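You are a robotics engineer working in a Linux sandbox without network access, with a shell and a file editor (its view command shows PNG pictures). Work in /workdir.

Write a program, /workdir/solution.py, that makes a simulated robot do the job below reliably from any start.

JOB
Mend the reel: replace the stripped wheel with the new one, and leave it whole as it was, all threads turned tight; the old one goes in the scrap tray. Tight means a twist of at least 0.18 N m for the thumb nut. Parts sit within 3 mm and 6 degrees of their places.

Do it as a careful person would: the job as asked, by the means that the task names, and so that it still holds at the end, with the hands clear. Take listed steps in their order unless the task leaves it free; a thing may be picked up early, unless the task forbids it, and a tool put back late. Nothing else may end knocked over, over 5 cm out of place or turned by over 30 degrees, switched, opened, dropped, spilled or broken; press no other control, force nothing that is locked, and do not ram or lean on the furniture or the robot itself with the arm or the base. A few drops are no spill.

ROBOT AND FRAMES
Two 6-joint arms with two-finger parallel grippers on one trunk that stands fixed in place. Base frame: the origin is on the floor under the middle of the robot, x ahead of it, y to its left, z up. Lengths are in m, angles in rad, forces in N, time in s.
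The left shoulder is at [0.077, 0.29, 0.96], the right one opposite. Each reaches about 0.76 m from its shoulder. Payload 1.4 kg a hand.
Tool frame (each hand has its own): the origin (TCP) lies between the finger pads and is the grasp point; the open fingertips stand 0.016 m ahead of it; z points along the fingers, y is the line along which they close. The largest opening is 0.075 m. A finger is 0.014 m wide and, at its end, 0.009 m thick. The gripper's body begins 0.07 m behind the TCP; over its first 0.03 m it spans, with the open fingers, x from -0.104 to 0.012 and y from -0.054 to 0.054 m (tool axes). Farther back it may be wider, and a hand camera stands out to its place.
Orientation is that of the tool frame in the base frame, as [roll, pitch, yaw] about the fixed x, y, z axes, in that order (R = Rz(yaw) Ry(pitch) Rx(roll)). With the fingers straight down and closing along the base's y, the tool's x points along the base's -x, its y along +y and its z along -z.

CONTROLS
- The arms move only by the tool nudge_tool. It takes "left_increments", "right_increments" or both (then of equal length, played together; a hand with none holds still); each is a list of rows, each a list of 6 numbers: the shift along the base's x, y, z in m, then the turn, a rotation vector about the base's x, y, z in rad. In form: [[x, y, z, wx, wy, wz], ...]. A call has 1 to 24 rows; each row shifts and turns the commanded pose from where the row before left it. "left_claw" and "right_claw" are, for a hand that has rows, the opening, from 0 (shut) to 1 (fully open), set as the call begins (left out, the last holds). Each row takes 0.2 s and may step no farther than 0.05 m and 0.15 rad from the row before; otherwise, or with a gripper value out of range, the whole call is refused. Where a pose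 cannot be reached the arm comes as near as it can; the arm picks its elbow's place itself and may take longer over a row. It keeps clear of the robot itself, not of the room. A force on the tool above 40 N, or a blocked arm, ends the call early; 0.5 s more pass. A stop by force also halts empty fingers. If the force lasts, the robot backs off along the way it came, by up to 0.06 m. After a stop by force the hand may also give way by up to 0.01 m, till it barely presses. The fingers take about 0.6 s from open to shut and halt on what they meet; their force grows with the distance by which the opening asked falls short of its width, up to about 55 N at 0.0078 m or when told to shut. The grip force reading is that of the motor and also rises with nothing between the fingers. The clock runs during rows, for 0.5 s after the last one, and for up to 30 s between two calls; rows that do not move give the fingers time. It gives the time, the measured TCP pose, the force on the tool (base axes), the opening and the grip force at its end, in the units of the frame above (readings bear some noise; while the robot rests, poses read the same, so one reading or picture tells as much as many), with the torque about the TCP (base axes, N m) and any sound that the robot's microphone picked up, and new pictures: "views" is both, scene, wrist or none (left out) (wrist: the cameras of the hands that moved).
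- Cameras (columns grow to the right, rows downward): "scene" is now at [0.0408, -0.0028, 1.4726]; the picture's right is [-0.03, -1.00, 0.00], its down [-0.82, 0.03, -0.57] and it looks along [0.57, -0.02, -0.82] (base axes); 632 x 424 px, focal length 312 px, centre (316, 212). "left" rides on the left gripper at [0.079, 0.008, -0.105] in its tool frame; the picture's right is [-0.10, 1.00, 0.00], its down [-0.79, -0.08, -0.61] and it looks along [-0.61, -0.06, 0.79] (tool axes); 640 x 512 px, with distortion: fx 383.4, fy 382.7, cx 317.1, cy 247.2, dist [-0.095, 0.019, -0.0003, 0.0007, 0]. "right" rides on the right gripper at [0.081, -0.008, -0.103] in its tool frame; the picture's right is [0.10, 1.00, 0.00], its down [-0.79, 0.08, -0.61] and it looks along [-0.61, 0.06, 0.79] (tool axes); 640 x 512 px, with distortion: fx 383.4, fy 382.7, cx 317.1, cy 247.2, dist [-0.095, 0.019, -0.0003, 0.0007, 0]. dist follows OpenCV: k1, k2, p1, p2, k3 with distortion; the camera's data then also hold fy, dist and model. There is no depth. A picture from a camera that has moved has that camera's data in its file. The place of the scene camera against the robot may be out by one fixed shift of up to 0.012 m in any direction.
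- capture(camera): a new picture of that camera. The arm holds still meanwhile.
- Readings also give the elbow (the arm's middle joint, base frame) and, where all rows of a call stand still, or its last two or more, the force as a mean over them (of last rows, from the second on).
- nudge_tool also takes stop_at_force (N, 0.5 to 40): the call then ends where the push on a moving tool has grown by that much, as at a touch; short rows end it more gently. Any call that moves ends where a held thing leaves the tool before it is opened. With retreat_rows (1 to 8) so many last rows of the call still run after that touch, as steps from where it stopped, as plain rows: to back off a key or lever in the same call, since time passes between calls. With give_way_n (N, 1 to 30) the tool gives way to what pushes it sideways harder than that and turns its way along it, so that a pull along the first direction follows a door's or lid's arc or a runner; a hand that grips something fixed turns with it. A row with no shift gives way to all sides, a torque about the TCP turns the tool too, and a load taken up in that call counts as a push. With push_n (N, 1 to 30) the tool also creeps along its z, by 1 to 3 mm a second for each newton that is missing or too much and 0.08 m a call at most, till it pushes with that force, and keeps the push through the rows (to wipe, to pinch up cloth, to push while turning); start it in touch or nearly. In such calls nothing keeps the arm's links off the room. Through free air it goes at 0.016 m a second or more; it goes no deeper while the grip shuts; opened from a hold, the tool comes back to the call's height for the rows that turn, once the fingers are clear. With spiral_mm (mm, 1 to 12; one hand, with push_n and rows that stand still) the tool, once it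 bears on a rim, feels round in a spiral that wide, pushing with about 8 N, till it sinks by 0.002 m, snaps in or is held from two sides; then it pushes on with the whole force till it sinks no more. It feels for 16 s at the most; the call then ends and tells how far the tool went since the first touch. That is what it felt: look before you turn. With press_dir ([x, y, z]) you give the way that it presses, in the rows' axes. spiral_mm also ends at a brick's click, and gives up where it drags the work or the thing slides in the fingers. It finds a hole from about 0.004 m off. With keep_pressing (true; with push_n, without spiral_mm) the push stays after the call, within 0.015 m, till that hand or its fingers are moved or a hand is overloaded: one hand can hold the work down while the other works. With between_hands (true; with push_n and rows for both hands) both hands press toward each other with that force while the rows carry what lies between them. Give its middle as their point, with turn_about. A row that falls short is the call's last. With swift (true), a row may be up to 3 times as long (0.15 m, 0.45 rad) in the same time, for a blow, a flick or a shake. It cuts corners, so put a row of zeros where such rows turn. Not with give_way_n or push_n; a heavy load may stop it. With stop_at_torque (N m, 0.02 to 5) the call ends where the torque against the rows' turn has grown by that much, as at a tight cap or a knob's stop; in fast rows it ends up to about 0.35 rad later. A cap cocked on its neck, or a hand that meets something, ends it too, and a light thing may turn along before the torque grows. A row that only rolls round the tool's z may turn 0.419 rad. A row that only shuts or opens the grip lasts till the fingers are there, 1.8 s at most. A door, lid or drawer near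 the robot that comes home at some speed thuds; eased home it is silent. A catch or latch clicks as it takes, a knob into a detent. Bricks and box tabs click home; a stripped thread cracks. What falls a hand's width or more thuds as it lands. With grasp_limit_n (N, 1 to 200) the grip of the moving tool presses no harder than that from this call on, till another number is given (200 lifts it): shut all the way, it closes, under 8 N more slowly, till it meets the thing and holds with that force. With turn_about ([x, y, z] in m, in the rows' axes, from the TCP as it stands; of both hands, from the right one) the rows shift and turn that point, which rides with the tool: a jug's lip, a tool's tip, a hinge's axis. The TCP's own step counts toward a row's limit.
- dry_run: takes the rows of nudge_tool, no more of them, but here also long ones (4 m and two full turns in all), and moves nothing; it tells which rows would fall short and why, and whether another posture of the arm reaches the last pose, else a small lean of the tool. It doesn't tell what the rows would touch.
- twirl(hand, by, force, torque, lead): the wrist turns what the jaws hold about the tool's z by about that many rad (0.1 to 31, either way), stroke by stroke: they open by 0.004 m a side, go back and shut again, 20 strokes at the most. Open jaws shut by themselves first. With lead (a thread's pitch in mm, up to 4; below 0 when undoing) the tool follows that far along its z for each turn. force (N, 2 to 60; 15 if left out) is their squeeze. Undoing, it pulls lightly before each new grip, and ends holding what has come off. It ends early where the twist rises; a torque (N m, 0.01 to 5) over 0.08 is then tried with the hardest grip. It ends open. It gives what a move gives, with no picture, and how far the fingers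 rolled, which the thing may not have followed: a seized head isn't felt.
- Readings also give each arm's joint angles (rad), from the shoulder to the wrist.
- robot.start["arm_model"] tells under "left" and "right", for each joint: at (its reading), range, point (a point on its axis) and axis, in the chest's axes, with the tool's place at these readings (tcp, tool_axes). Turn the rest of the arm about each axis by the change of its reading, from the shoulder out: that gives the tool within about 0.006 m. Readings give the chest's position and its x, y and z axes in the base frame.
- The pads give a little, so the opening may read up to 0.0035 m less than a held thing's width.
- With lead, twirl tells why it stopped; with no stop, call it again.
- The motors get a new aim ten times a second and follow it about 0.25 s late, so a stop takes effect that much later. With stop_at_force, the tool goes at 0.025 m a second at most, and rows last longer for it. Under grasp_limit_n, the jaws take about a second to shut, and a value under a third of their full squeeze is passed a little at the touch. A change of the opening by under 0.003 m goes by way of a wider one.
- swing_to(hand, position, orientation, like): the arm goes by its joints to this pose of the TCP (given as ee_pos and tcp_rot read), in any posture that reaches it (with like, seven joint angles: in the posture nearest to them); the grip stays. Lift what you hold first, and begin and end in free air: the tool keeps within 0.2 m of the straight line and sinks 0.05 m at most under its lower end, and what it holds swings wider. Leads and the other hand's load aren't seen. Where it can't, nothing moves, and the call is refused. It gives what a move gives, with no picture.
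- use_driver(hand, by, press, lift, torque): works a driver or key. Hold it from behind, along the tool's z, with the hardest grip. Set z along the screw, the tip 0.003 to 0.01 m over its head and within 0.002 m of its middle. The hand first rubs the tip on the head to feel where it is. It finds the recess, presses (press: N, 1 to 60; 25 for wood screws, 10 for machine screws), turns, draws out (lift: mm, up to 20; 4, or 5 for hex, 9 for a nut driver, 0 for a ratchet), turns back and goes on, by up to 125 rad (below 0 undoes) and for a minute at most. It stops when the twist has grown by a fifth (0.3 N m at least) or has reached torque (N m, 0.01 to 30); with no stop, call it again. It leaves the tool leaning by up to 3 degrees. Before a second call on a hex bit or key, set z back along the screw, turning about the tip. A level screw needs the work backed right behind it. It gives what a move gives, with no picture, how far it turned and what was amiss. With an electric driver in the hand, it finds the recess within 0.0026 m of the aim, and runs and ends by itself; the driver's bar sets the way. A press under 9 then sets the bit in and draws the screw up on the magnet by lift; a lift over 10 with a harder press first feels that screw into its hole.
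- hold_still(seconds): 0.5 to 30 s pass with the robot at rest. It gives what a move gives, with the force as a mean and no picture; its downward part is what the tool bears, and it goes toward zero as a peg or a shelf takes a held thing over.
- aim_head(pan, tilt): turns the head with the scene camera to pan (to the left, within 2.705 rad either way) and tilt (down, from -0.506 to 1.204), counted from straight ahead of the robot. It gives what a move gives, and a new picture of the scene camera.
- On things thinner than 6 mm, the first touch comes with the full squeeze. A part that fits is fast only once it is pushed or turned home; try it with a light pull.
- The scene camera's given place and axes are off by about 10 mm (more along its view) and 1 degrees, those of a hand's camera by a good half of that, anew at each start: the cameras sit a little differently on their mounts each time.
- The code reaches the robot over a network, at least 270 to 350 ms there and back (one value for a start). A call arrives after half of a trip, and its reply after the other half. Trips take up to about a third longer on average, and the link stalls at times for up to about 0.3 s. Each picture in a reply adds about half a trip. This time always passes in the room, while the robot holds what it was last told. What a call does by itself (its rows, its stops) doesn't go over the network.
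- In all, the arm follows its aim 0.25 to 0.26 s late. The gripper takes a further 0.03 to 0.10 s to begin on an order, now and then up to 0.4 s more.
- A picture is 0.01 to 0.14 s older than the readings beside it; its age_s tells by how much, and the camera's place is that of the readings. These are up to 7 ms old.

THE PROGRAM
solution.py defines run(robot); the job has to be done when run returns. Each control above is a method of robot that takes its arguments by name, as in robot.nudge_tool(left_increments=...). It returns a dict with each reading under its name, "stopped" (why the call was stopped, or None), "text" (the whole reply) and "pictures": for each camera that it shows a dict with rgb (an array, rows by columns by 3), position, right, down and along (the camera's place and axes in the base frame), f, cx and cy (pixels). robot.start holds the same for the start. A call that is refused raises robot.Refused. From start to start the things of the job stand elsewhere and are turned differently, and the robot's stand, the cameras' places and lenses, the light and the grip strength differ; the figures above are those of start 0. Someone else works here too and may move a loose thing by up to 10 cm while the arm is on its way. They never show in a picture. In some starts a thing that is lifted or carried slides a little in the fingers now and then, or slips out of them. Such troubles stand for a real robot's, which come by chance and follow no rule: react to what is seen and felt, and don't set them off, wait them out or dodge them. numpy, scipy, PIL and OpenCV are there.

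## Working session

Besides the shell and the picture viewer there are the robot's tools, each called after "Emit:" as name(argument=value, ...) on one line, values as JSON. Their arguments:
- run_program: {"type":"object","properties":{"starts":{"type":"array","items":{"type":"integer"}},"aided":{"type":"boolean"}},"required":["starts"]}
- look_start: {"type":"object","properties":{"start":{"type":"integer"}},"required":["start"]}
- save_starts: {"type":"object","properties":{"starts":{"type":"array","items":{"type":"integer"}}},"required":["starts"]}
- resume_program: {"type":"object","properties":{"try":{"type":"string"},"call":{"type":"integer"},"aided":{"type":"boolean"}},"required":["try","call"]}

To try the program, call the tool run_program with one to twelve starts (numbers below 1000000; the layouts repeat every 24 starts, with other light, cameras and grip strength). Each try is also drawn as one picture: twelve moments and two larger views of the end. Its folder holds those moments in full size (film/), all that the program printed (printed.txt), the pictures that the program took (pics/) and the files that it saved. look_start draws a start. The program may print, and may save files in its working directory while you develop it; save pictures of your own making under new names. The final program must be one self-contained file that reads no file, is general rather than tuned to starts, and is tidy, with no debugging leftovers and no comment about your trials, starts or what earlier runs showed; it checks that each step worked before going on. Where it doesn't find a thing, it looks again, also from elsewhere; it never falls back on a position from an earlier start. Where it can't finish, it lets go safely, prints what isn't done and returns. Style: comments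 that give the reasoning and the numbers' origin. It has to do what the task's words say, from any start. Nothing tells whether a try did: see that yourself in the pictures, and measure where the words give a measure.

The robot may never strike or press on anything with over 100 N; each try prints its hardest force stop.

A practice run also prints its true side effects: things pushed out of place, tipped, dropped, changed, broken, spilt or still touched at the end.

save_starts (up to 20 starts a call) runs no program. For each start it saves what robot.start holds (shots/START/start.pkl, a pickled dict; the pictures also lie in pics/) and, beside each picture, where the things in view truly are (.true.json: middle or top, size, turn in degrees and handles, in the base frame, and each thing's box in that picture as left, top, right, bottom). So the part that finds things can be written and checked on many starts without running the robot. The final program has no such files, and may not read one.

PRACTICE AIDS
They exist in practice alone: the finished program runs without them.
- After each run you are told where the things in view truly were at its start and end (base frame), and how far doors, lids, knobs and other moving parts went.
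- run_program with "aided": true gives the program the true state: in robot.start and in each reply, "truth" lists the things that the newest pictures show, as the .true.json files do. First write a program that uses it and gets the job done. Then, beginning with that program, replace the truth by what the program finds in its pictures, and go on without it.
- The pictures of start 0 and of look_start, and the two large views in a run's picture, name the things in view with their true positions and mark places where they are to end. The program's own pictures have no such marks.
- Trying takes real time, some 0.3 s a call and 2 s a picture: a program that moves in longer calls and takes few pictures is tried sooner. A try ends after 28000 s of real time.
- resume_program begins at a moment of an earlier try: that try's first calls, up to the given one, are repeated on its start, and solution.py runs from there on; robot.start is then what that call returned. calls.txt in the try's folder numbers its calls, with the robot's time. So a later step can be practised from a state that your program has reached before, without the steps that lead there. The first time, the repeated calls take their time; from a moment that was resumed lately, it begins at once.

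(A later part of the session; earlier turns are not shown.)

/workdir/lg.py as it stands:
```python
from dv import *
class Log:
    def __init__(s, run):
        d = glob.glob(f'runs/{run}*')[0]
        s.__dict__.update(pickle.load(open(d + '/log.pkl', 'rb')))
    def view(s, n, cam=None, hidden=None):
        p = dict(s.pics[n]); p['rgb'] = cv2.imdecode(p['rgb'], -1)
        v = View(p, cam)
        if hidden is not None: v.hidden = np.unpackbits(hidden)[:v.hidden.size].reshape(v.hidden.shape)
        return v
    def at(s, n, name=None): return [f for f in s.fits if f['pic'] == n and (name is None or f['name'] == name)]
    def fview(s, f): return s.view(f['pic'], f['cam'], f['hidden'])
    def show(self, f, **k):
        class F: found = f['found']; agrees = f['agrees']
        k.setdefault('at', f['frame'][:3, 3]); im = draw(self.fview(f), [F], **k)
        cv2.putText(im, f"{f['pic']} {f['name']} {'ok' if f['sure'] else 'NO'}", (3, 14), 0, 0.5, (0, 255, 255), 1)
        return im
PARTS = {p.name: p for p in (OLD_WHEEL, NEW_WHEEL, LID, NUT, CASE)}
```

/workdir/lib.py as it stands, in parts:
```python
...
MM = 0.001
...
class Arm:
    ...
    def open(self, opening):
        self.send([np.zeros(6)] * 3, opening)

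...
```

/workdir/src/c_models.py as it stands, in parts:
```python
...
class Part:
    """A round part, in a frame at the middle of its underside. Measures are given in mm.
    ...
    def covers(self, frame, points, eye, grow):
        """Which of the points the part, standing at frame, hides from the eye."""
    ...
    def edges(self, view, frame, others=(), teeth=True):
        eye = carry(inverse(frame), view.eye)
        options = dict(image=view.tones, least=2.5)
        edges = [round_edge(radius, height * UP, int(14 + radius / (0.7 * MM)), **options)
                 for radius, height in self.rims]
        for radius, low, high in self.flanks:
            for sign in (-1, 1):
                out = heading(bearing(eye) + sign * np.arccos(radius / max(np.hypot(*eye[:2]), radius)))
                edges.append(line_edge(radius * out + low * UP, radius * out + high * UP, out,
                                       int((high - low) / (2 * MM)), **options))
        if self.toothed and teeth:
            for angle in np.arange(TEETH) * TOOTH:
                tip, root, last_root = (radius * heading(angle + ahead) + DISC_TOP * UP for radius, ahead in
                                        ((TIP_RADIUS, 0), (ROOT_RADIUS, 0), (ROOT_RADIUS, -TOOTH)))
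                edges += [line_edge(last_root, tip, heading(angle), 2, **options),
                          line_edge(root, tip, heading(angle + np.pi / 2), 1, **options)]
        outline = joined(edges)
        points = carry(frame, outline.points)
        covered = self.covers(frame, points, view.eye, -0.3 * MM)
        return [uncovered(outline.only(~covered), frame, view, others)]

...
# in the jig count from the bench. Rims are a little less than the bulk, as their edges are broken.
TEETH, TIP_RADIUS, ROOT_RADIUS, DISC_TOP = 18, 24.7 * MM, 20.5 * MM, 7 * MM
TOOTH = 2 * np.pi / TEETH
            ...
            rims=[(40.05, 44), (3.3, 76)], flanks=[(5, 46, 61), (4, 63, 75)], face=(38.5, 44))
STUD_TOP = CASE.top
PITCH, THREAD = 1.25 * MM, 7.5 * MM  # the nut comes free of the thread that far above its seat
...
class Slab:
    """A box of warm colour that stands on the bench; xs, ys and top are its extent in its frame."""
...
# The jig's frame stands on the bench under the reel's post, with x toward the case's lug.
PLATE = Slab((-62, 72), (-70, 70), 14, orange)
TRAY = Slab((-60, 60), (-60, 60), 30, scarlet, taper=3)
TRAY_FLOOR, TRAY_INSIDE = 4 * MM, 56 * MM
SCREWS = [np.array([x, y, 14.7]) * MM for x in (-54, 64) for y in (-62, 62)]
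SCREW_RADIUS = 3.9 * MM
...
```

```bash
cd /workdir && cat src/e_bench.py ex/dev.py
```

```text
# ------------------------------------------------------------------------------ the bench from above

CELL = 3 * MM
MAP_X, MAP_Y = np.arange(0.1, 1.0, CELL), np.arange(-0.7, 0.7, CELL)
LOOSE_HEIGHT = 30 * MM  # no loose thing of the job is taller than the tray


def largest(mask):
    _, labels, sizes, _ = cv2.connectedComponentsWithStats(mask.astype(np.uint8))
    return labels == 1 + sizes[1:, cv2.CC_STAT_AREA].argmax() if len(sizes) > 1 else mask


def filled_hull(mask):
    hull = np.zeros(mask.shape, np.uint8)
    if mask.any():
        cv2.fillConvexPoly(hull, cv2.convexHull(cv2.findNonZero(mask.astype(np.uint8))), 1)
    return hull > 0


def depth_in(mask):
    return cv2.distanceTransform(mask.astype(np.uint8), cv2.DIST_L2, 5) * CELL


def mean_over_ring(mask, inner, outer):
    offsets = np.arange(-int(outer / CELL), int(outer / CELL) + 1) * CELL
    radii = np.hypot(*np.meshgrid(offsets, offsets))
    ring = ((radii >= inner) & (radii <= outer)).astype(np.float32)
    return cv2.filter2D(mask.astype(np.float32), -1, ring / ring.sum(), borderType=cv2.BORDER_CONSTANT)


class Survey:
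    """The head camera's picture, laid out on the bench's plane at the height level."""

    def __init__(self, picture, level):
        self.view, self.level = View(picture), level
        self.places = np.stack(np.meshgrid(MAP_X, MAP_Y, [level], indexing="ij"), -1)[:, :, 0]
        self.pixels = self.view.project(self.places)
        self.rgb = cv2.remap(self.view.rgb, self.pixels.astype(np.float32), None, cv2.INTER_LINEAR)
        mat = ndimage.binary_opening(teal(self.rgb), iterations=2)
        self.bench = filled_hull(largest(mat))
        self.free = ndimage.binary_closing(mat) & self.bench
        # The leaflet is the largest pale thing on the bench, and its drawings look like the parts.
        paper = largest(ndimage.binary_closing(pale(self.rgb), iterations=2) & (depth_in(self.bench) > 10 * MM))
        paper &= paper.sum() * CELL ** 2 > 0.015
        foot = self.view.eye * [1, 1, 0]
        paper[self.cells(foot + 1.5 * (self.places[paper] - foot))] = True  # it goes on past the bench
        self.leaflet = filled_hull(paper)
        self.heights = None

    def spot(self, colour, radius, height, avoid=()):
        """The middle of the likeliest patch of a colour, about radius wide and lying at height."""
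        patch = colour(self.rgb) & self.bench
        for place, reach in avoid:
            patch &= np.linalg.norm((self.places - place)[..., :2], axis=-1) > reach
        filled = mean_over_ring(patch, 0, 0.85 * radius)
        apart = mean_over_ring(self.free, 1.4 * radius + 10 * MM, 1.4 * radius + 22 * MM)
        alone = 1 - mean_over_ring(patch, 1.4 * radius + 10 * MM, 1.4 * radius + 22 * MM)
        score = (filled > 0.3) * filled * alone * (0.3 + apart) * np.where(self.leaflet, 0.3, 1)
        if score.max() < 0.08:
            return None
        peak = self.places[np.unravel_index(score.argmax(), score.shape)]
        middle = self.places[patch & (np.linalg.norm(self.places - peak, axis=-1) < 1.5 * radius)].mean(0)
        # What is raised is seen against a place farther from the camera.
        return middle + (self.view.eye - middle) * [1, 1, 0] * height / (self.view.eye[2] - self.level)

    def find_part(self, part, avoid=()):
        return self.spot(part.colour, part.radius, 0.3 * part.top, avoid)

    def find_slab(self, slab, give=0.5 * MM):
        middle = self.spot(slab.colour, 65 * MM, slab.top / 2)
        if middle is None:
            return None
        guess = upright(middle)
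        fit = slab.find(self.view, guess, spread([12 * MM, 12 * MM, give], [1e-3, 1e-3, 1.0]),
                        yaws=np.arange(-45, 45, 6) * DEG, step=3 * MM, reaches=(4, 3, 2))
        return fit.frame if fit.share > 0.6 else None

    def find_jig(self):
        """The plate's pose. Its size in the picture tells the bench's height, the lug's dark blocks its yaw."""
        square = self.find_slab(PLATE, give=30 * MM)
        if square is None:
            return None
        middle = [PLATE.xs.mean(), 0, 0]
        turns = [square @ upright(middle, yaw) @ upright(np.negative(middle)) for yaw in np.arange(4) * np.pi / 2]
        guess = min(turns, key=lambda frame: self.view.at(self.view.rgb, self.view.project(carry(frame, BLOCKS)))[:, 0].mean())
        red = np.ascontiguousarray(self.view.rgb[..., 0])
        rim = uncovered(PLATE.rim(red), guess, self.view, [(CASE, guess)])
        fit = Fit(self.view, lambda frame: [rim], guess, spread([10 * MM, 10 * MM, 20 * MM], [1e-4, 1e-4, 0.1]), (3, 2, 2))
        return levelled(fit.frame) if fit.share > 0.6 else None

    def shadow(self, points, grow=1):
        """The cells that a body with these corners hides."""
        return self.view.at(self.view.mask_of(points, grow), self.pixels) > 0

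    def build_heights(self, jig, without=()):
        """How tall things may be over each cell. without lists bodies (corners) that do not count."""
        heights = np.where(self.bench & ~self.free, LOOSE_HEIGHT, 0.0)
        for points in [*without, carry(jig, PLATE.hull), carry(jig, CASE.hull)]:
            heights[self.shadow(points)] = 0
        heights = ndimage.grey_opening(heights, 3)  # drops the fringes that are left
        local = carry(inverse(jig), self.places)[..., :2]
        radii = np.linalg.norm(local, axis=-1)
        for cells, top in ([((local > body.min(0)[:2]) & (local < body.max(0)[:2])).all(-1), body[:, 2].max()]
                           for body in (PLATE.hull, LUG)):
            heights[cells] = top
        heights[radii < LID.radius + CELL] = LID.seat + 8 * MM
        heights[radii < NUT.radius + CELL] = NUT.seat + NUT.top
        # The leaflet leans back from its foot; a slope of 2 is steeper than it stands.
        self.heights = np.maximum(heights, ndimage.maximum_filter(2 * depth_in(self.leaflet), 5))

    def cells(self, points):
        index = np.round((points[..., :2] - [MAP_X[0], MAP_Y[0]]) / CELL).astype(int)
        return tuple(np.moveaxis(index.clip(0, np.array(self.free.shape) - 1), -1, 0))

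    def headroom(self, points):
        """How far the lowest of the points is above what stands on the bench there."""
        return (points[:, 2] - self.level - self.heights[self.cells(points)]).min()

    def free_places(self, radius, near):
        """Places with room for a part and the fingers round it, the handiest first."""
        room = depth_in(self.free)[::4, ::4]
        places = self.places[::4, ::4]
        cost = np.linalg.norm(places - near, axis=-1) - 1.5 * np.minimum(room, radius + 45 * MM)
        roomy = room > radius + 24 * MM
        return places[roomy][cost[roomy].argsort()]




# ======================= development wrapper (not part of the solution)
import pickle, traceback, functools, time as _time, os
np.set_printoptions(precision=2, suppress=True, linewidth=220)
_LOG, _STATE = [], {'n': 0, 'clock': 0, 'truth': {}}
def _say(*a): print(f"[{_STATE['n']:4d} {_STATE['clock']:6.1f}]", *a, flush=True)
class _Proxy:
    def __init__(s, r): s._r = r; s.start = r.start; s.Refused = r.Refused
    def __getattr__(s, name):
        f = getattr(s._r, name)
        def call(**k):
            r = f(**k); _STATE['n'] += 1; _STATE['clock'] = r.get('clock', _STATE['clock'])
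            for t in r.get('truth') or []:
                if 'centre' in t: _STATE['truth'][t['name']] = t
            if r.get('pictures'): _STATE['pic'] = list(r['pictures'].values())[0]; _STATE['picn'] = _STATE['n']; _PICS[_STATE['n']] = _pack(_STATE['pic'])
            _LOG.append((name, k, {a: b for a, b in r.items() if a != 'pictures'}))
            extra = [l for l in r['text'].split('\n') if l and not l.startswith(('left_', 'right_', 'chest', 'head', 'clock'))]
            if r.get('stopped') or (extra and name == 'nudge_tool'): _say('  !!', name, r.get('stopped'), extra)
            return r
        return call
_PICS, _FITS, _FIX, _MOVES = {}, [], [], []
def _pack(p): return {**p, 'rgb': cv2.imencode('.png', np.asarray(p['rgb']))[1]}
def _truth(name):
    t = _STATE['truth'].get({'lid': 'reel lid', 'case': 'reel case'}.get(name, name))
    return '' if t is None else f"T{np.array(t['centre'])*1000} y{t['yaw']:.0f} t{t['tilt']}"
_find = Part.find
def _pfind(self, view, guess, covariance, others=(), pivot=None, starts=None):
    f = _find(self, view, guess, covariance, others, pivot, starts); j = _STATE['job'].jig
    rel = (f.frame[:3, 3] - j[:3, 3]) * 1000
    _say(f"    fit {self.name:14s} {'ok ' if f.sure else 'NO '} n{f.count} sh{f.share:.2f} st{f.strain:.1f} at{rel} tilt{f.frame[:2,2]/DEG} d{(f.frame[:3,3]-guess[:3,3])*1000}", 'WIDE' if starts else '', _truth(self.name))
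    _FITS.append(dict(pic=_STATE['picn'], name=self.name, cam=view.frame, hidden=np.packbits(view.hidden), guess=guess, cov=covariance, others=[(p.name, q.copy()) for p, q in others], pivot=pivot, starts=starts, frame=f.frame.copy(), found=f.found, agrees=f.agrees, sure=f.sure, truth=dict(_STATE['truth']), jig=j))
    return f
Part.find = _pfind
_plate = find_plate
def find_plate(view, guess, covariance, pivot, others):
    f = _plate(view, guess, covariance, pivot, others); d = f.frame @ inverse(guess)
    _say(f"    plate {'ok ' if f.sure else 'NO '} n{f.count} sh{f.share:.2f} st{f.strain:.1f} d{(carry(d,pivot)-pivot)*1000} r{turn_of(d[:3,:3])/DEG} prior{np.sqrt(np.diag(covariance))[:3]*1000} sd{np.sqrt(np.diag(f.covariance))[:3]*1000}")
    _FITS.append(dict(pic=_STATE['picn'], name='plate', cam=view.frame, hidden=np.packbits(view.hidden), guess=guess, cov=covariance, others=[(p.name, q.copy()) for p, q in others], pivot=pivot, frame=f.frame, found=f.found, agrees=f.agrees, sure=f.sure))
    return f
_slab = Slab.find
def _sfind(self, view, guess, covariance, *a, **k):
    f = _slab(self, view, guess, covariance, *a, **k)
    if self is TRAY:
        _say(f"    tray n{f.count} sh{f.share:.2f} d{(f.frame[:3,3]-guess[:3,3])*1000}")
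        _FITS.append(dict(pic=_STATE['picn'], name='tray', cam=view.frame, hidden=np.packbits(view.hidden), guess=guess, cov=covariance, frame=f.frame, found=f.found, agrees=f.agrees, sure=f.share > 0.6))
    return f
Slab.find = _sfind
_learn = Misreading.learn
def _mlearn(self, *a): _FIX.append((self.chain.points[0][1], *a)); _learn(self, *a)
Misreading.learn = _mlearn
_follow = Arm.follow
def _afollow(self, poses, **k):
    q0, l0, t0 = self.joints, self.lead, self.tool; r = _follow(self, poses, **k); g = gap(self.tool, poses[-1])
    _MOVES.append((self.side, q0, l0, self.joints_for(poses[-1], self.joints), self.joints, self.play, len(poses), k, _STATE['n']))
    _say(f"      mv {self.side[0]} {len(poses):2d} by{gap(poses[-1],t0)[:3]*1000} err{g[:3]*1000} {g[3:]/DEG} w{self.opening*1000:.1f} tw{self.twist:.2f}", '' if k.get('free', True) else 'contact')
    return r
Arm.follow = _afollow
def _brief(x):
    if isinstance(x, Part): return x.name
    if isinstance(x, Arm): return x.side
    if isinstance(x, (float, np.floating)): return f'{x:.3f}'
    if isinstance(x, np.ndarray): return str(np.round((x[:3, 3] if x.ndim == 2 else x) * 1000))
    if isinstance(x, (tuple, list)): return '(' + ', '.join(map(_brief, x)) + ')'
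    return x if isinstance(x, str) else type(x).__name__ if x is not None and not isinstance(x, (int, bool)) else str(x)
def _trace(cls, name):
    f = getattr(cls, name)
    @functools.wraps(f)
    def g(self, *a, **k):
        _say(name, *map(_brief, a)); r = f(self, *a, **k)
        if r is not None: _say(' ', name, '->', _brief(r))
        return r
    setattr(cls, name, g)
for _n in list(vars(Job)):
    if callable(vars(Job)[_n]) and not _n.startswith(('_', 'see_', 'above', 'others', 'yaw_at', 'grips', 'swing_round', 'stand_clear', 'travel', 'pose_in', 'place_on', 'let_go', 'fits')) and _n != 'look': _trace(Job, _n)
_trace(Arm, 'lower')
_init = Job.__init__
def _jinit(self, robot): _STATE['job'] = self; _init(self, robot)
Job.__init__ = _jinit
_run = run
def run(robot):
    t = _time.time()
    try: _run(_Proxy(robot))
    except BaseException: _say('CRASH', traceback.format_exc()[-900:])
    finally:
        j = _STATE.get('job'); _say('END real', round(_time.time() - t), 'cpu', round(_time.process_time()), [a.play * 1000 for a in j.arms])
        pickle.dump(dict(start={k: v for k, v in robot.start.items() if k != 'pictures'}, log=_LOG, pics=_PICS, fits=_FITS, fixes=_FIX, moves=_MOVES, seats=[a.seat for a in j.arms]), open('log.pkl', 'wb'))
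```

```bash
cd /workdir && sed -n 1,270p src/f_job.py
```

```text
# ------------------------------------------------------------------------------ the job

HOVER = 105 * MM  # height of the pinch at which a held part clears the stud by 10 mm
LOW_HOVER = 40 * MM  # above a grip on the bench: clears every loose thing
JAW_ROOM = 16 * MM  # how much wider than a part the jaws open
GRIP_FORCE = 30.0  # N; the pads then slip on the nut at about 0.5 N m, well short of harming the thread
SCREWING_LEAN = 15 * DEG  # with this lean the wrist stands over the pinch, and turning leaves the arm still
TIGHT = 0.33  # N m: the 0.18 asked for, and room for the friction in the reading
HEAD_VIEWS = ((-0.1, 0.95), (0.3, 0.9), (-0.5, 0.9), (0.0, 0.75))


class Hold:
    """A part in a hand: its pose in the tool frame, as expected at the grasp and as last seen."""

    def __init__(self, arm, part, expected, covariance):
        self.arm, self.part, self.expected, self.covariance = arm, part, expected, covariance
        self.local, self.count = expected, 0

    @property
    def frame(self):
        return self.arm.tool @ self.local

    def tool_for(self, place, yaw):
        """The tool's pose, facing yaw, that stands the part upright at a place."""
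        part = levelled(self.frame)
        part = swung(part, wrapped(yaw - facing(part @ inverse(self.local))) * UP, part[:3, 3])
        return pose(part[:3, :3], place) @ inverse(self.local)


def facing(tool):
    """The bearing toward which the fingers lean, read off the line along which they close."""
    return bearing(tool[:3, 1]) - np.pi / 2


class Job:

    def __init__(self, robot):
        self.robot = robot
        self.arms = [Arm(robot, side) for side in ("right", "left")]
        self.jig, self.survey, self.hold = None, None, None
        self.stack = {}  # what sits on the jig, with its pose
        self.tooth_phase = 0.0

    # ---------------------------------------------------------------- looking

    def above(self, place, height):
        return np.r_[place[:2], self.jig[2, 3] + height]

    @property
    def post(self):
        return self.stack[CASE][:3, 3]

    def stand_clear(self, arm, out=0.0):
        sign = np.sign(arm.shoulder[1])
        goal = pose(turn(0.3 * sign * UP) @ FINGERS_DOWN, [0.25 - out, (0.38 + out) * sign, 1.0])
        if arm.miss(goal) > 15 * MM:
            self.travel(arm, goal)

    def look_over_bench(self, attempt=0):
        """A picture from the head with both arms aside; later attempts look from other angles."""
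        for arm in self.arms:
            self.stand_clear(arm, out=0.03 * min(attempt, 2))
        pan, tilt = HEAD_VIEWS[attempt % len(HEAD_VIEWS)]
        picture = self.robot.aim_head(pan=pan, tilt=tilt)["pictures"]["scene"]
        if self.jig is None:
            self.jig = Survey(picture, 0.75).find_jig()  # a usual bench's height, to start the fit from
        if self.jig is not None:
            self.survey = Survey(picture, self.jig[2, 3])
            self.survey.build_heights(self.jig)

    def seek(self, name, finder):
        for attempt in range(len(HEAD_VIEWS)):
            self.look_over_bench(attempt)
            found = finder()
            if found is not None:
                return found
        raise Trouble(f"the {name} is not to be seen")

    def find_reel(self):
        self.seek("reel's plate", lambda: self.jig)
        self.stack = {part: self.jig @ upright(part.seat * UP) for part in (CASE, OLD_WHEEL, LID, NUT)}
        for arm in self.arms[::-1]:
            self.get_bearings(arm)
            self.stand_clear(arm)

    def others(self, part=None):
        held = [(self.hold.part, self.hold.frame)] if self.hold else []
        return [(other, frame) for other, frame in [*self.stack.items(), *held] if other is not part]

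    def look(self, arm):
        """A picture from the hand. Where it shows the plate, that tells where the hand truly is."""
        view = arm.look()
        view.fixed = False
        if view.shows(view.project(carry(self.jig, PLATE.rim(None).points))).mean() > 0.2:
            fit = find_plate(view, self.jig, 2 * arm.doubt + spread(1.5 * MM, 0.5 * DEG), arm.tool[:3, 3],
                             self.others())
            if fit.sure:
                arm.correct(self.jig @ inverse(fit.frame) @ arm.tool, fit.covariance + spread(0.1 * MM, 0.05 * DEG))
                view.frame, view.fixed = arm.tool @ arm.seat, True
        return view

    def get_bearings(self, arm):
        """Finds how the hand's camera sits, and then the plate, from far enough back to see it whole."""
        if arm.misreading.fixes:
            return
        picture = self.robot.start["pictures"][arm.side]
        arm.seat, fit = find_seat(picture, arm.side, self.robot.start[arm.side + "_width"])
        way = (self.post - arm.shoulder) * [1, 1, 0]
        for height, back, swing in ((0.19, 0.07, 0), (0.2, 0.11, 0.4), (0.16, 0.05, -0.4)):
            yaw = bearing(way) + swing
            point = self.above(self.post - heading(yaw) * max(back, np.linalg.norm(way) - 0.41), height)
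            self.travel(arm, grip_pose(point, yaw, 10 * DEG))
            if fit.share < 0.7:
                arm.seat, fit = find_seat(self.robot.capture(camera=arm.side)["pictures"][arm.side], arm.side, arm.opening)
            if fit.share >= 0.7 and self.look(arm).fixed:
                return
        raise Trouble(f"the {arm.side} hand's camera does not find the plate")

    def see_reel(self, view):
        """The reel sits loose in the jig and shifts by a millimetre or two; follows it by its rim."""
        part = LID if LID in self.stack else CASE
        guess = self.jig @ upright(part.seat * UP)
        guess[:2, 3] = self.stack[part][:2, 3]
        fit = part.find(view, guess, spread([2 * MM, 2 * MM, 0.15 * MM], 0.1 * DEG), self.others(part))
        if fit.sure:
            for frame in self.stack.values():
                frame[:2, 3] = fit.frame[:2, 3]
        return fit.sure

    def see_on_post(self, view, part, height):
        """Fits a part that is on the post at about this height."""
        guess = pose(self.stack.get(part, self.jig)[:3, :3], self.above(self.post, height))
        yaw = 20 * DEG if part.toothed else 0.1 * DEG
        return part.find(view, guess, spread([0.3 * MM, 0.3 * MM, 3 * MM], [1 * DEG, 1 * DEG, yaw]), self.others(part))

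    def see_held(self, view):
        """Measures how the part sits in the fingers; it may have slid or turned between the pads."""
        hold, tool = self.hold, self.hold.arm.tool
        if not hold.arm.holds(hold.part):
            raise Trouble(f"the {hold.part.name} is no longer between the fingers")
        axes, pinch = np.kron(np.eye(2), tool[:3, :3]), hold.arm.pinch
        guess = tool @ hold.expected
        fit = hold.part.find(view, guess, axes @ hold.covariance @ axes.T, pivot=pinch)
        if not fit.sure or fit.count < 0.85 * hold.count or fit.strain > 3.5:
            loose = spread([3.5 * MM, 0.3 * MM, 3.5 * MM], [1 * DEG, 12 * DEG, 1 * DEG], tool[:3, :3])
            loose[3:, 3:] += hold.part.toothed * np.outer(guess[:3, 2], guess[:3, 2]) * TOOTH ** 2
            starts = [swung(guess, angle * DEG * tool[:3, 1], pinch) for angle in range(-30, 31, 6)]
            wide = hold.part.find(view, guess, loose, pivot=pinch, starts=starts)
            if wide.sure and wide.count > fit.count + 3:
                fit = wide
                hold.expected = inverse(tool) @ fit.frame
                hold.covariance = axes.T @ fit.covariance @ axes + spread(0.3 * MM, 0.5 * DEG)
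        if fit.sure:
            hold.local, hold.count = inverse(tool) @ fit.frame, fit.count
        return fit.sure

    # ---------------------------------------------------------------- planning and travel

    def travel(self, arm, goal):
        """Goes straight to a pose, but over whatever stands in the way."""
        hold = self.hold if self.hold and self.hold.arm is arm else None
        poses = line(arm.tool, goal, 14 * MM if hold else 25 * MM)
        if self.survey:
            points = hand_points(arm.opening)
            if hold:
                points = np.r_[points, carry(hold.local, np.r_[hold.part.hull, hold.part.hull * [0.5, 0.5, 1]])]
            lacks = np.array([max(6 * MM - self.survey.headroom(carry(frame, points)), 0) for frame in poses])
            lifts = ndimage.maximum_filter1d(lacks, 5)
            poses = [shifted(frame, lift * UP) for frame, lift in zip([arm.tool, *poses], [lifts[0], *lifts])]
            poses += line(poses[-1], goal, 10 * MM) if lifts[-1] > 0 else []
        arm.run(poses)

    def yaw_at(self, arm, part, place, lean, on_bench=True):
        """A yaw at which the hand can hold a part that stands at a place, and lift it; None if none."""
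        point = place + part.grip * UP
        high = point + LOW_HOVER * UP if on_bench else self.above(point, HOVER)
        for swing in (0, 25, -25, 50, -50, 75, -75):
            yaw = bearing(place - arm.shoulder) + swing * DEG
            low = grip_pose(point, yaw, lean)
            points = carry(low, hand_points(part.width + JAW_ROOM))
            fingers = np.linalg.norm(points - point, axis=1) < 0.06
            clear = self.survey.headroom(points[~fingers]) > 10 * MM
            if clear and (not on_bench or self.survey.headroom(points[fingers]) > -1 * MM):
                if arm.reaches(low) and arm.reaches(grip_pose(high, yaw, lean)):
                    return yaw
                if swing == 0 and lean > 10 * DEG:
                    return None  # leaning straight away from the shoulder reaches farthest
        return None

    def grips(self, part, place, on_post):
        """The ways to take a part: arm, lean and yaw, the nearer arm and the usual lean first."""
        arms = sorted(self.arms, key=lambda arm: np.linalg.norm(arm.shoulder - self.post) + np.linalg.norm(arm.shoulder - place))
        for lean in np.array([15, 20, 10, 25, 30, 5, 35, 40]) * DEG:
            for arm in arms:
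                yaw = self.yaw_at(arm, part, place, lean, not on_post)
                if yaw is not None:
                    yield arm, lean, yaw

    def place_on_bench(self, arm, part, lean, near):
        for place in self.survey.free_places(part.radius, near)[:150:2]:
            if np.linalg.norm((place - arm.shoulder)[:2]) < 0.46 + 0.22 * lean:
                yaw = self.yaw_at(arm, part, place, lean)
                if yaw is not None:
                    return place, yaw
        return None

    def pose_in_tray(self, arm, tray, lean):
        """A tool pose that puts a wheel on the tray's floor, tipped a little if it is far to reach."""
        room = TRAY_INSIDE - OLD_WHEEL.radius - 10 * MM
        toward = unit((carry(inverse(tray), arm.shoulder) * [1, 1, 0]))
        for tip, share in ((0, 0), (0, 0.6), (0, 1), (10, 0.6), (10, 1), (20, 1)):
            place = carry(tray, share * room * toward / np.abs(toward).max() + TRAY_FLOOR * UP)
            height = OLD_WHEEL.grip * np.cos(tip * DEG) + OLD_WHEEL.radius * np.sin(tip * DEG)
            for swing in (0, 20, -20):
                low = grip_pose(place + height * UP, bearing(place - arm.shoulder) + swing * DEG, lean + tip * DEG)
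                points = carry(low, hand_points(OLD_WHEEL.width + JAW_ROOM))
                body = points[np.linalg.norm(points - carry(low, PINCH), axis=1) > 0.06]
                if self.survey.headroom(body) > 10 * MM and arm.reaches(low) and arm.reaches(shifted(low, LOW_HOVER * UP)):
                    return low
        return None

    # ---------------------------------------------------------------- taking and putting

    def close_on(self, arm, part, frame, covariance):
        """Shuts the jaws on a part that was seen at frame. They centre it along their line."""
        arm.shut(GRIP_FORCE)
        if not arm.holds(part):
            raise Trouble(f"the fingers closed to {arm.opening / MM:.0f} mm, not on the {part.name}")
        local = inverse(arm.tool) @ frame
        held_at = carry(local, part.grip * UP)
        local = swung(local, [np.arcsin(local[1, 2]) * np.sign(local[2, 2]), 0, 0], held_at)
        axes = np.kron(np.eye(2), arm.tool[:3, :3])
        self.hold = Hold(arm, part, shifted(local, [0, -held_at[1], 0]),
                         axes.T @ covariance @ axes + spread(0.5 * MM, [0.7 * DEG, 1 * DEG, 1 * DEG]))

    def let_go(self, arm, width):
        arm.relax()
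        arm.open(width + JAW_ROOM)
        self.hold = None

    def come_over_post(self, arm, yaw, lean, opening):
        self.get_bearings(arm)
        self.travel(arm, grip_pose(self.above(self.post, HOVER), yaw, lean))
        if abs(arm.opening - opening) > 3 * MM:
            arm.open(opening)
        for back in (0, 25 * MM):
            if back:
                arm.go(shifted(arm.tool, back * (UP - heading(yaw))))
            view = self.look(arm)
            if view.fixed and self.see_reel(view):
                return view
        raise Trouble("the reel is not to be seen in its jig")

    def take_from_post(self, arm, part, yaw, lean):
        view = self.come_over_post(arm, yaw, lean, part.width + JAW_ROOM)
        height = self.stack[part][2, 3] - self.jig[2, 3]
        for above in (6 * MM, 0):
            fit = self.see_on_post(view, part, height)
            if not fit.sure:
                raise Trouble(f"the {part.name} is not to be seen on the post")
            self.stack[part], height = fit.frame, fit.frame[2, 3] - self.jig[2, 3]
            goal = grip_pose(carry(fit.frame, part.grip * UP), yaw, lean)
            if above:
                arm.settle(grip_pose(self.above(carry(goal, PINCH), HOVER), yaw, lean), 2 * MM)
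                arm.go(shifted(goal, above * UP), 10 * MM)
                view = self.look(arm)
                self.see_reel(view)
        arm.settle(goal, 0.5 * MM)
        self.close_on(arm, part, fit.frame, fit.covariance)
        self.stack.pop(part)
```

```bash
cd /workdir && sed -n 270,520p src/f_job.py; cat t12.py
```

```text
        self.stack.pop(part)
        self.draw_off(arm)

    def draw_off(self, arm):
        arm.rise(self.jig[2, 3] + HOVER - arm.pinch[2], 7 * MM)
        view = self.look(arm)
        self.see_held(view)
        self.see_reel(view)

    def take_from_bench(self, arm, part, place, yaw, lean):
        self.get_bearings(arm)
        frame, doubt = upright(place), spread([8 * MM, 8 * MM, 3 * MM], [1 * DEG, 1 * DEG, TOOTH if part.toothed else 1e-3])
        self.travel(arm, grip_pose(place + (part.grip + LOW_HOVER) * UP, yaw, lean))
        arm.open(FULL_OPENING if part is not NUT else 55 * MM)
        for above in (20 * MM, 6 * MM, 0):
            view = self.look(arm)
            fit = part.find(view, pose(frame[:3, :3], self.above(frame[:3, 3], 0)), doubt, self.others())
            if not fit.sure:
                raise Trouble(f"the {part.name} is not where it was")
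            frame, doubt[:2, :2] = fit.frame, np.eye(2) * (3 * MM) ** 2
            goal = grip_pose(carry(frame, part.grip * UP), yaw, lean)
            if above == 6 * MM:
                arm.open(part.width + JAW_ROOM)
            if above:
                arm.go(shifted(goal, above * UP), 8 * MM)
        arm.settle(goal, 0.6 * MM)
        self.close_on(arm, part, frame, fit.covariance)
        arm.rise(12 * MM, 12 * MM)
        self.see_held(self.look(arm))
        arm.rise(LOW_HOVER - 12 * MM, LOW_HOVER)

    def set_on_bench(self, arm, place, yaw):
        part = self.hold.part
        self.travel(arm, self.hold.tool_for(place + LOW_HOVER * UP, yaw))
        view = self.look(arm)
        self.see_held(view)
        arm.go(self.hold.tool_for(place + 7 * MM * UP, yaw), 10 * MM)
        arm.lower(self.hold.tool_for(place, yaw), beyond=10 * MM)
        self.let_go(arm, part.width)
        arm.rise(LOW_HOVER, LOW_HOVER / 2)

    def set_in_tray(self, arm, tray, lean):
        goal = self.pose_in_tray(arm, tray, lean)
        self.travel(arm, shifted(goal, LOW_HOVER * UP))
        view = self.look(arm)
        self.see_held(view)
        view.hidden |= view.mask_of(carry(self.hold.frame, self.hold.part.hull), 3)
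        fit = TRAY.find(view, tray, spread([10 * MM, 10 * MM, 2 * MM], [1 * DEG, 1 * DEG, 5 * DEG]))
        if fit.share < 0.6:
            raise Trouble("the tray is not where it was")
        goal = shifted(goal, fit.frame[:3, 3] - tray[:3, 3])
        arm.go(shifted(goal, LOW_HOVER * UP))
        arm.go(shifted(goal, 7 * MM * UP), 10 * MM)
        arm.lower(goal, beyond=10 * MM)
        self.let_go(arm, OLD_WHEEL.width - 6 * MM)
        arm.rise(LOW_HOVER, LOW_HOVER / 2)

    def set_on_post(self, arm, yaw):
        """Lines the part's bore up over the stud and feels it down; tries anew where it is held up."""
        hold = self.hold
        part = hold.part
        seat = part.seat + (THREAD if part is NUT else 0)
        self.travel(arm, hold.tool_for(self.above(self.post, HOVER - part.grip), yaw))
        if part.toothed:
            yaw += wrapped(TEETH * (self.tooth_phase - bearing(hold.frame[:3, 0]))) / TEETH
        for attempt in range(6):
            for looks in range(6):
                view = self.look(arm)
                seen = self.see_held(view)
                self.see_reel(view)
                aim = hold.tool_for(self.above(self.post, STUD_TOP + 3.5 * MM), yaw)
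                off = np.linalg.norm((hold.frame[:3, 3] - self.post)[:2])
                if looks and seen and off < 0.45 * MM and arm.miss(aim) < 1.5 * MM:
                    break
                if off > 2 * MM:
                    arm.go(shifted(aim, 4 * MM * UP))
                arm.settle(aim, 0.3 * MM)
            left = arm.lower(hold.tool_for(self.above(self.post, seat), yaw), 3 * MM if part is NUT else 5 * MM)
            if left < 2 * MM:
                self.stack[part] = pose(levelled(hold.frame)[:3, :3], self.above(self.post, seat))
                return
            print(f"The {part.name} is held up {left / MM:.0f} mm above its seat; lining it up again.")
            arm.relax()
            arm.rise(self.jig[2, 3] + STUD_TOP + 6 * MM - hold.frame[2, 3])
        raise Trouble(f"the {part.name} does not go onto the post")

    def leave_post(self, arm, part):
        """Lets go of a part on the post, and checks from above that it sits as it should."""
        self.let_go(arm, part.width)
        arm.rise(self.jig[2, 3] + HOVER - arm.pinch[2], 25 * MM)
        view = self.look(arm)
        self.see_reel(view)
        fit = self.see_on_post(view, part, part.seat)
        if not fit.sure or abs(fit.frame[2, 3] - self.jig[2, 3] - part.seat) > 1.5 * MM:
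            raise Trouble(f"the {part.name} does not sit on its seat")

    # ---------------------------------------------------------------- the thread

    def plan_strokes(self):
        """The arm that can turn farthest over the post, the yaw in the middle of its stroke, and half of it."""
        for half in np.array([80, 65, 50, 35]) * DEG:
            for arm in sorted(self.arms, key=lambda arm: np.linalg.norm(arm.shoulder - self.post)):
                middle = bearing(self.post - arm.shoulder)
                poses = [grip_pose(self.above(self.post, height), middle + share * half, SCREWING_LEAN)
                         for height in (NUT.seat + NUT.grip, HOVER) for share in (-1, -0.5, 0, 0.5, 1)]
                if all(self.survey.headroom(carry(frame, hand_points(FULL_OPENING))) > 10 * MM and
                       arm.reaches(frame) for frame in poses):
                    return arm, middle, half
        raise Trouble("neither hand can turn over the post")

    def swing_round_nut(self, arm, yaw, point, climb=0.0, **options):
        """Turns the hand about the post to a yaw, its pinch at point and climbing on the way."""
        start = facing(arm.tool)
        angle = wrapped(yaw - start)
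        count = int(abs(angle) / 0.135) + 2
        shares = np.r_[np.arange(1, count), count - 0.35, count] / count
        return arm.follow([grip_pose(point + share * climb * UP, start + share * angle, SCREWING_LEAN)
                           for share in shares], **options)

    def grip_nut(self, arm, yaw, rise):
        """Takes the nut on its stud afresh at a yaw; gives how high above its seat it was seen."""
        if abs(wrapped(yaw - facing(arm.tool))) > 0.1:
            self.swing_round_nut(arm, yaw, self.above(self.post, NUT.seat + rise + NUT.grip + 1.5 * MM))
        view = self.look(arm)
        self.see_reel(view)
        fit = self.see_on_post(view, NUT, NUT.seat + rise)
        if not fit.sure:
            raise Trouble("the thumb nut is not to be seen on its stud")
        self.stack[NUT] = fit.frame
        arm.settle(grip_pose(self.above(self.post, fit.frame[2, 3] - self.jig[2, 3] + NUT.grip), yaw, SCREWING_LEAN))
        self.close_on(arm, NUT, fit.frame, fit.covariance)
        return fit.frame[2, 3] - self.jig[2, 3] - NUT.seat

    def turn_nut(self, arm, yaw, **options):
        """One stroke with the nut held, along its thread and leaning on it lightly; gives the angle turned."""
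        start = facing(arm.tool)
        point = np.r_[self.post[:2], arm.pinch[2] - 1 * MM]
        stopped = self.swing_round_nut(arm, yaw, point, wrapped(yaw - start) / (2 * np.pi) * PITCH, free=False, **options)
        if not stopped:
            arm.forget_drift()
        return wrapped(facing(arm.tool) - start), stopped

    def unscrew(self):
        """Undoes the nut, and ends holding it above the stud."""
        arm, middle, half = self.plan_strokes()
        view = self.come_over_post(arm, middle, SCREWING_LEAN, NUT.width + JAW_ROOM)
        fit = self.see_on_post(view, NUT, NUT.seat + THREAD / 2)
        if not fit.sure:
            raise Trouble("the thumb nut is not to be seen on its stud")
        rise = counted = fit.frame[2, 3] - self.jig[2, 3] - NUT.seat
        arm.settle(grip_pose(self.above(self.post, HOVER), middle, SCREWING_LEAN), 2 * MM)
        arm.go(grip_pose(self.above(self.post, NUT.seat + rise + NUT.grip + 2 * MM), middle, SCREWING_LEAN), 10 * MM)
        for yaw in (middle, middle + half):  # learn how the arm errs along the stroke
            self.swing_round_nut(arm, yaw, arm.pinch)
            self.look(arm)
        for _ in range(int(10 * np.pi / half)):
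            rise = self.grip_nut(arm, middle - half, rise)
            climbed = self.turn_nut(arm, middle + half)[0] / (2 * np.pi) * PITCH
            rise, counted = min(rise + climbed, THREAD + 0.5 * MM), counted + climbed
            if counted > THREAD + 0.4 * MM and rise > THREAD - 0.2 * MM:
                # Still on the thread, the nut would lift the whole reel: try 4 mm and watch the lid.
                arm.rise(4 * MM)
                self.stack.pop(NUT)
                lid = self.see_on_post(self.look(arm), LID, LID.seat)
                if lid.sure and lid.frame[2, 3] - self.jig[2, 3] < LID.seat + 1.2 * MM:
                    self.draw_off(arm)
                    return arm
                arm.lower(shifted(arm.tool, -4 * MM * UP))
            self.let_go(arm, NUT.width)
        raise Trouble("the thumb nut does not come off")

    def screw_down(self, arm, middle, half):
        """Runs the nut, which the hand holds on the stud, down its thread and tightens it."""
        rise = THREAD
        for _ in range(int(12 * np.pi / half)):
            angle, stopped = self.turn_nut(arm, middle - half, stop_at_torque=0.2)
            rise = max(rise + angle / (2 * np.pi) * PITCH, 0)
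            print("stroke", angle / DEG, stopped, arm.twist, rise / MM)
            if rise < 1 * MM and (stopped or arm.twist > 0.2):
                while arm.twist < TIGHT and wrapped(facing(arm.tool) - middle) > -half:
                    self.turn_nut(arm, facing(arm.tool) - 5 * DEG)
                    print("twist", arm.twist)
                if arm.twist >= TIGHT:
                    return
            self.let_go(arm, NUT.width)
            rise = self.grip_nut(arm, middle + half, rise)
        raise Trouble("the thumb nut does not come tight")

    # ---------------------------------------------------------------- the steps

    def remove_nut(self):
        arm = self.unscrew()
        spot = self.place_on_bench(arm, NUT, SCREWING_LEAN, self.post)
        self.set_on_bench(arm, *spot)

    def remove_lid(self):
        self.look_over_bench()
        for arm, lean, yaw in self.grips(LID, self.stack[LID][:3, 3], True):
            spot = self.place_on_bench(arm, LID, lean, self.post)
            if spot:
                self.take_from_post(arm, LID, yaw, lean)
                return self.set_on_bench(arm, *spot)

    def scrap_old_wheel(self):
        tray = self.seek("scrap tray", lambda: self.survey.find_slab(TRAY))
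        for arm, lean, yaw in self.grips(OLD_WHEEL, self.stack[OLD_WHEEL][:3, 3], True):
            if self.pose_in_tray(arm, tray, lean) is not None:
                self.take_from_post(arm, OLD_WHEEL, yaw, lean)
                self.tooth_phase = bearing(self.hold.frame[:3, 0])
                return self.set_in_tray(arm, tray, lean)

    def mount(self, part):
        place = self.seek(part.name, lambda: self.survey.find_part(part, [(self.post, 0.06)]))
        self.survey.build_heights(self.jig, [carry(upright(place), part.hull * [1.15, 1.15, 1])])
        strokes = self.plan_strokes() if part is NUT else None
        for arm, lean, yaw in self.grips(part, place, False):
            post_yaw = self.yaw_at(arm, part, self.above(self.post, part.seat), lean, False)
            if strokes:
                post_yaw = strokes[1] if arm is strokes[0] and lean == SCREWING_LEAN else None
            if post_yaw is not None:
                self.come_over_post(arm, post_yaw, lean, FULL_OPENING)
                self.take_from_bench(arm, part, place, yaw, lean)
                self.set_on_post(arm, post_yaw)
                if strokes:
                    self.screw_down(*strokes)
                return self.leave_post(arm, part)
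        raise Trouble(f"no hand can bring the {part.name} to the post")

    def mend(self):
        self.find_reel()
        self.remove_nut()
        self.remove_lid()
        self.scrap_old_wheel()
        for part in (NEW_WHEEL, LID, NUT):
            self.mount(part)
        self.look_over_bench()


def run(robot):
    Job(robot).mend()
from lg import *
D=pickle.load(open('D.pkl','rb'))
def sim(qlong=0.006,qcall=0.0005,rp=0.6,rr=2,rlong=3,thr=1.5e-3,show=False):
    x=np.r_[np.zeros(6),np.array([3,11,7.5,4,4,5])*1e-3]; P=np.diag(np.r_[[8e-3]*6,0.4*x[6:]]**2); E=[]
    for d in D:
        trav=np.abs(d['dq'][:4]).max()
        P[:6,:6]+=np.eye(6)*((qlong*trav)**2+qcall**2)
        if not d['free'] or 405<d['n']<412: continue
        s=np.sign(d['dq']); use=(np.abs(d['dq'])>thr)&(s==np.sign(d['dc']))
        if d['nrows']>10: s=np.sign(d['last']); use=(np.abs(d['last'])>3e-3); trav=1
        if not use.any(): continue
        Ji=np.linalg.inv(d['J']); R=Ji@np.diag(np.r_[[rp*1e-3]*3,[rr*1e-3]*3]**2)@Ji.T+np.eye(6)*(1e-3**2+(rlong*1e-3*min(trav/0.2,1))**2)
        H=np.c_[np.eye(6),np.diag(s)][use]; inn=d['lead'][use]-H@x
        if use[1:4].all() and trav<0.1:
            r=np.zeros(6); r[use]=inn; E.append((d['J']@r)[:3]*1e3)
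        S=H@P@H.T+R[np.ix_(use,use)]; K=P@H.T@np.linalg.inv(S); x=x+K@inn; P=P-K@H@P
        if show and d['n']%25==0: print(d['n'],x*1e3)
    E=np.array(E); return np.median(abs(E),0)*1.48, np.sqrt((E**2).mean(0)),len(E),x[6:]*1e3
sim(show=True)
for k in [{},dict(qcall=0),dict(qcall=0.001),dict(qcall=0.002),dict(qlong=0.003),dict(qlong=0.012),dict(rlong=0),dict(rlong=8),dict(rp=1),dict(rp=0.3),dict(rr=4),dict(thr=3e-3)]: print(k,*sim(**k))
```

View /workdir/start0/pics/000_scene.png

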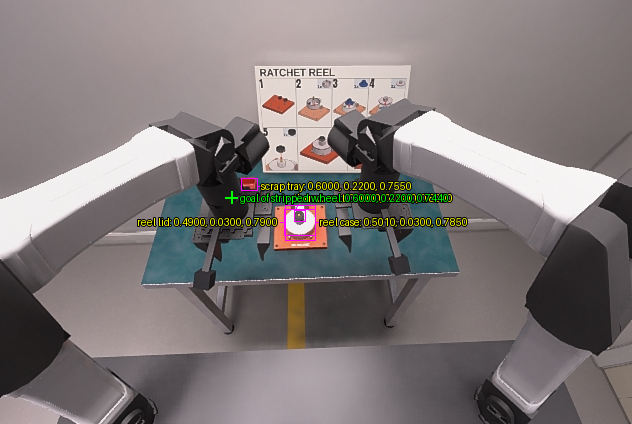

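```bash
cd /workdir && cp -r src src_015 && python - <<'E'
import re
p='src/c_models.py'; s=open(p).read()
a=s.index('TEETH, TIP_RADIUS'); b=s.index('STUD_TOP = CASE.top')
s=s[:a]+'''TEETH, TIP_RADIUS, ROOT_RADIUS, DISC_TOP = 18, 25.3 * MM, 20.9 * MM, 6.1 * MM
TOOTH = 2 * np.pi / TEETH
WHEEL_SHAPE = dict(tubes=[(5.3, 25, 0, 6.5), (5.3, 12, 6.5, 25.5)],
                   rims=[(11.57, 25.2), (5.76, 25.5), (11.9, 6.9)], flanks=[(11.85, 9, 23)],
                   face=(8.7, 25), grip=18, width=24, seat=18, toothed=True)
OLD_WHEEL = Part("stripped wheel", colour=brown, **WHEEL_SHAPE)
NEW_WHEEL = Part("new wheel", colour=azure, **WHEEL_SHAPE)
LID = Part("lid", tubes=[(5.3, 36.5, 0, 5), (5.3, 40, 5, 7.5), (5.3, 13.2, 7.5, 23)],
           rims=[(40.16, 7.43), (13.48, 9.3), (12.31, 23), (5.32, 22.9)], flanks=[(13.39, 10, 21)],
           face=(30, 8), grip=18.5, width=26, seat=39)
NUT = Part("thumb nut", tubes=[(4.1, 8, 0, 6), (4.1, 14, 6, 15)],
           rims=[(13.53, 14.2), (4.09, 15.2), (13.8, 6.4)], flanks=[(13.75, 7.5, 13.5)],
           colour=black, face=(9, 15), grip=12.5, width=28, seat=62)
CASE = Part("case", tubes=[(0, 40, 14, 18), (37, 40, 18, 44), (0, 5, 18, 62), (0, 4, 62, 76)],
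            rims=[(40.05, 43.5), (3.3, 75.5)], flanks=[(5, 46, 61), (4, 63, 75)], face=(38.5, 44))
'''+s[b:]
s=s.replace("self.covers(frame, points, view.eye, -0.3 * MM)","self.covers(frame, points, view.eye, -0.8 * MM)")
s=s.replace("PLATE = Slab((-62, 72), (-70, 70), 14, orange)","PLATE = Slab((-62, 72), (-70, 70), 13.5, orange)").replace("np.array([x, y, 14.7])","np.array([x, y, 14.2])")
open(p,'w').write(s)
E
tail -30 runs/015_start5/printed.txt | cut -c1-220; ls runs/015_start5/pics | wc -l; tail -3 runs/015_start5/calls.txt | cut -c1-200; cat lg.py | head -60
```

```text
The thumb nut is held up 2 mm above its seat; lining it up again.
[ 560 1150.5]   !! nudge_tool None ["right joints allow a turn about the tool's z of: [2.094, -2.094]"]
[ 561 1152.2]   !! nudge_tool None ["right joints allow a turn about the tool's z of: [2.094, -2.094]"]
[ 561 1152.2]       mv r  3 by[0.   0.   4.88] err[ 1.27  0.44 -0.95] [ 0.33 -0.51  0.06] w25.9 tw0.02 
[ 562 1153.9]   !! nudge_tool None ["right joints allow a turn about the tool's z of: [2.094, -2.094]"]
[ 562 1153.9]       mv r  3 by[-1.27 -0.44  5.83] err[1.   0.87 2.36] [ 0.07 -0.13 -0.03] w25.9 tw0.04 
[ 562 1153.9] CRASH ^^^^^^^^
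  File "solution.py", line 1509, in run
    Job(robot).mend()
    ~~~~~~~~~~~~~~~^^
  File "solution.py", line 1579, in g
    _say(name, *map(_brief, a)); r = f(self, *a, **k)
                                     ~^^^^^^^^^^^^^^^
  File "solution.py", line 1504, in mend
    self.mount(part)
    ~~~~~~~~~~^^^^^^
  File "solution.py", line 1579, in g
    _say(name, *map(_brief, a)); r = f(self, *a, **k)
                                     ~^^^^^^^^^^^^^^^
  File "solution.py", line 1492, in mount
    self.set_on_post(arm, post_yaw)
    ~~~~~~~~~~~~~~~~^^^^^^^^^^^^^^^
  File "solution.py", line 1579, in g
    _say(name, *map(_brief, a)); r = f(self, *a, **k)
                                     ~^^^^^^^^^^^^^^^
  File "solution.py", line 1354, in set_on_post
    raise Trouble(f"the {part.name} does not go onto the post")
<run_path>.Trouble: the thumb nut does not go onto the post

[ 562 1153.9] END real 802 cpu 79 [array([ 1.17, 14.36, 10.42,  3.97,  3.34,  3.38]), array([ 4. , 11. ,  7.5,  4. ,  4. ,  6. ])]
178
560 1150.5 s nudge_tool
561 1152.2 s nudge_tool
562 1153.9 s nudge_tool
from dv import *
class Log:
    def __init__(s, run):
        d = glob.glob(f'runs/{run}*')[0]
        s.__dict__.update(pickle.load(open(d + '/log.pkl', 'rb')))
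    def view(s, n, cam=None, hidden=None):
        p = dict(s.pics[n]); p['rgb'] = cv2.imdecode(p['rgb'], -1)
        v = View(p, cam)
        if hidden is not None: v.hidden = np.unpackbits(hidden)[:v.hidden.size].reshape(v.hidden.shape)
        return v
    def at(s, n, name=None): return [f for f in s.fits if f['pic'] == n and (name is None or f['name'] == name)]
    def fview(s, f): return s.view(f['pic'], f['cam'], f['hidden'])
    def show(self, f, **k):
        class F: found = f['found']; agrees = f['agrees']
        k.setdefault('at', f['frame'][:3, 3]); im = draw(self.fview(f), [F], **k)
        cv2.putText(im, f"{f['pic']} {f['name']} {'ok' if f['sure'] else 'NO'}", (3, 14), 0, 0.5, (0, 255, 255), 1)
        return im
PARTS = {p.name: p for p in (OLD_WHEEL, NEW_WHEEL, LID, NUT, CASE)}
```

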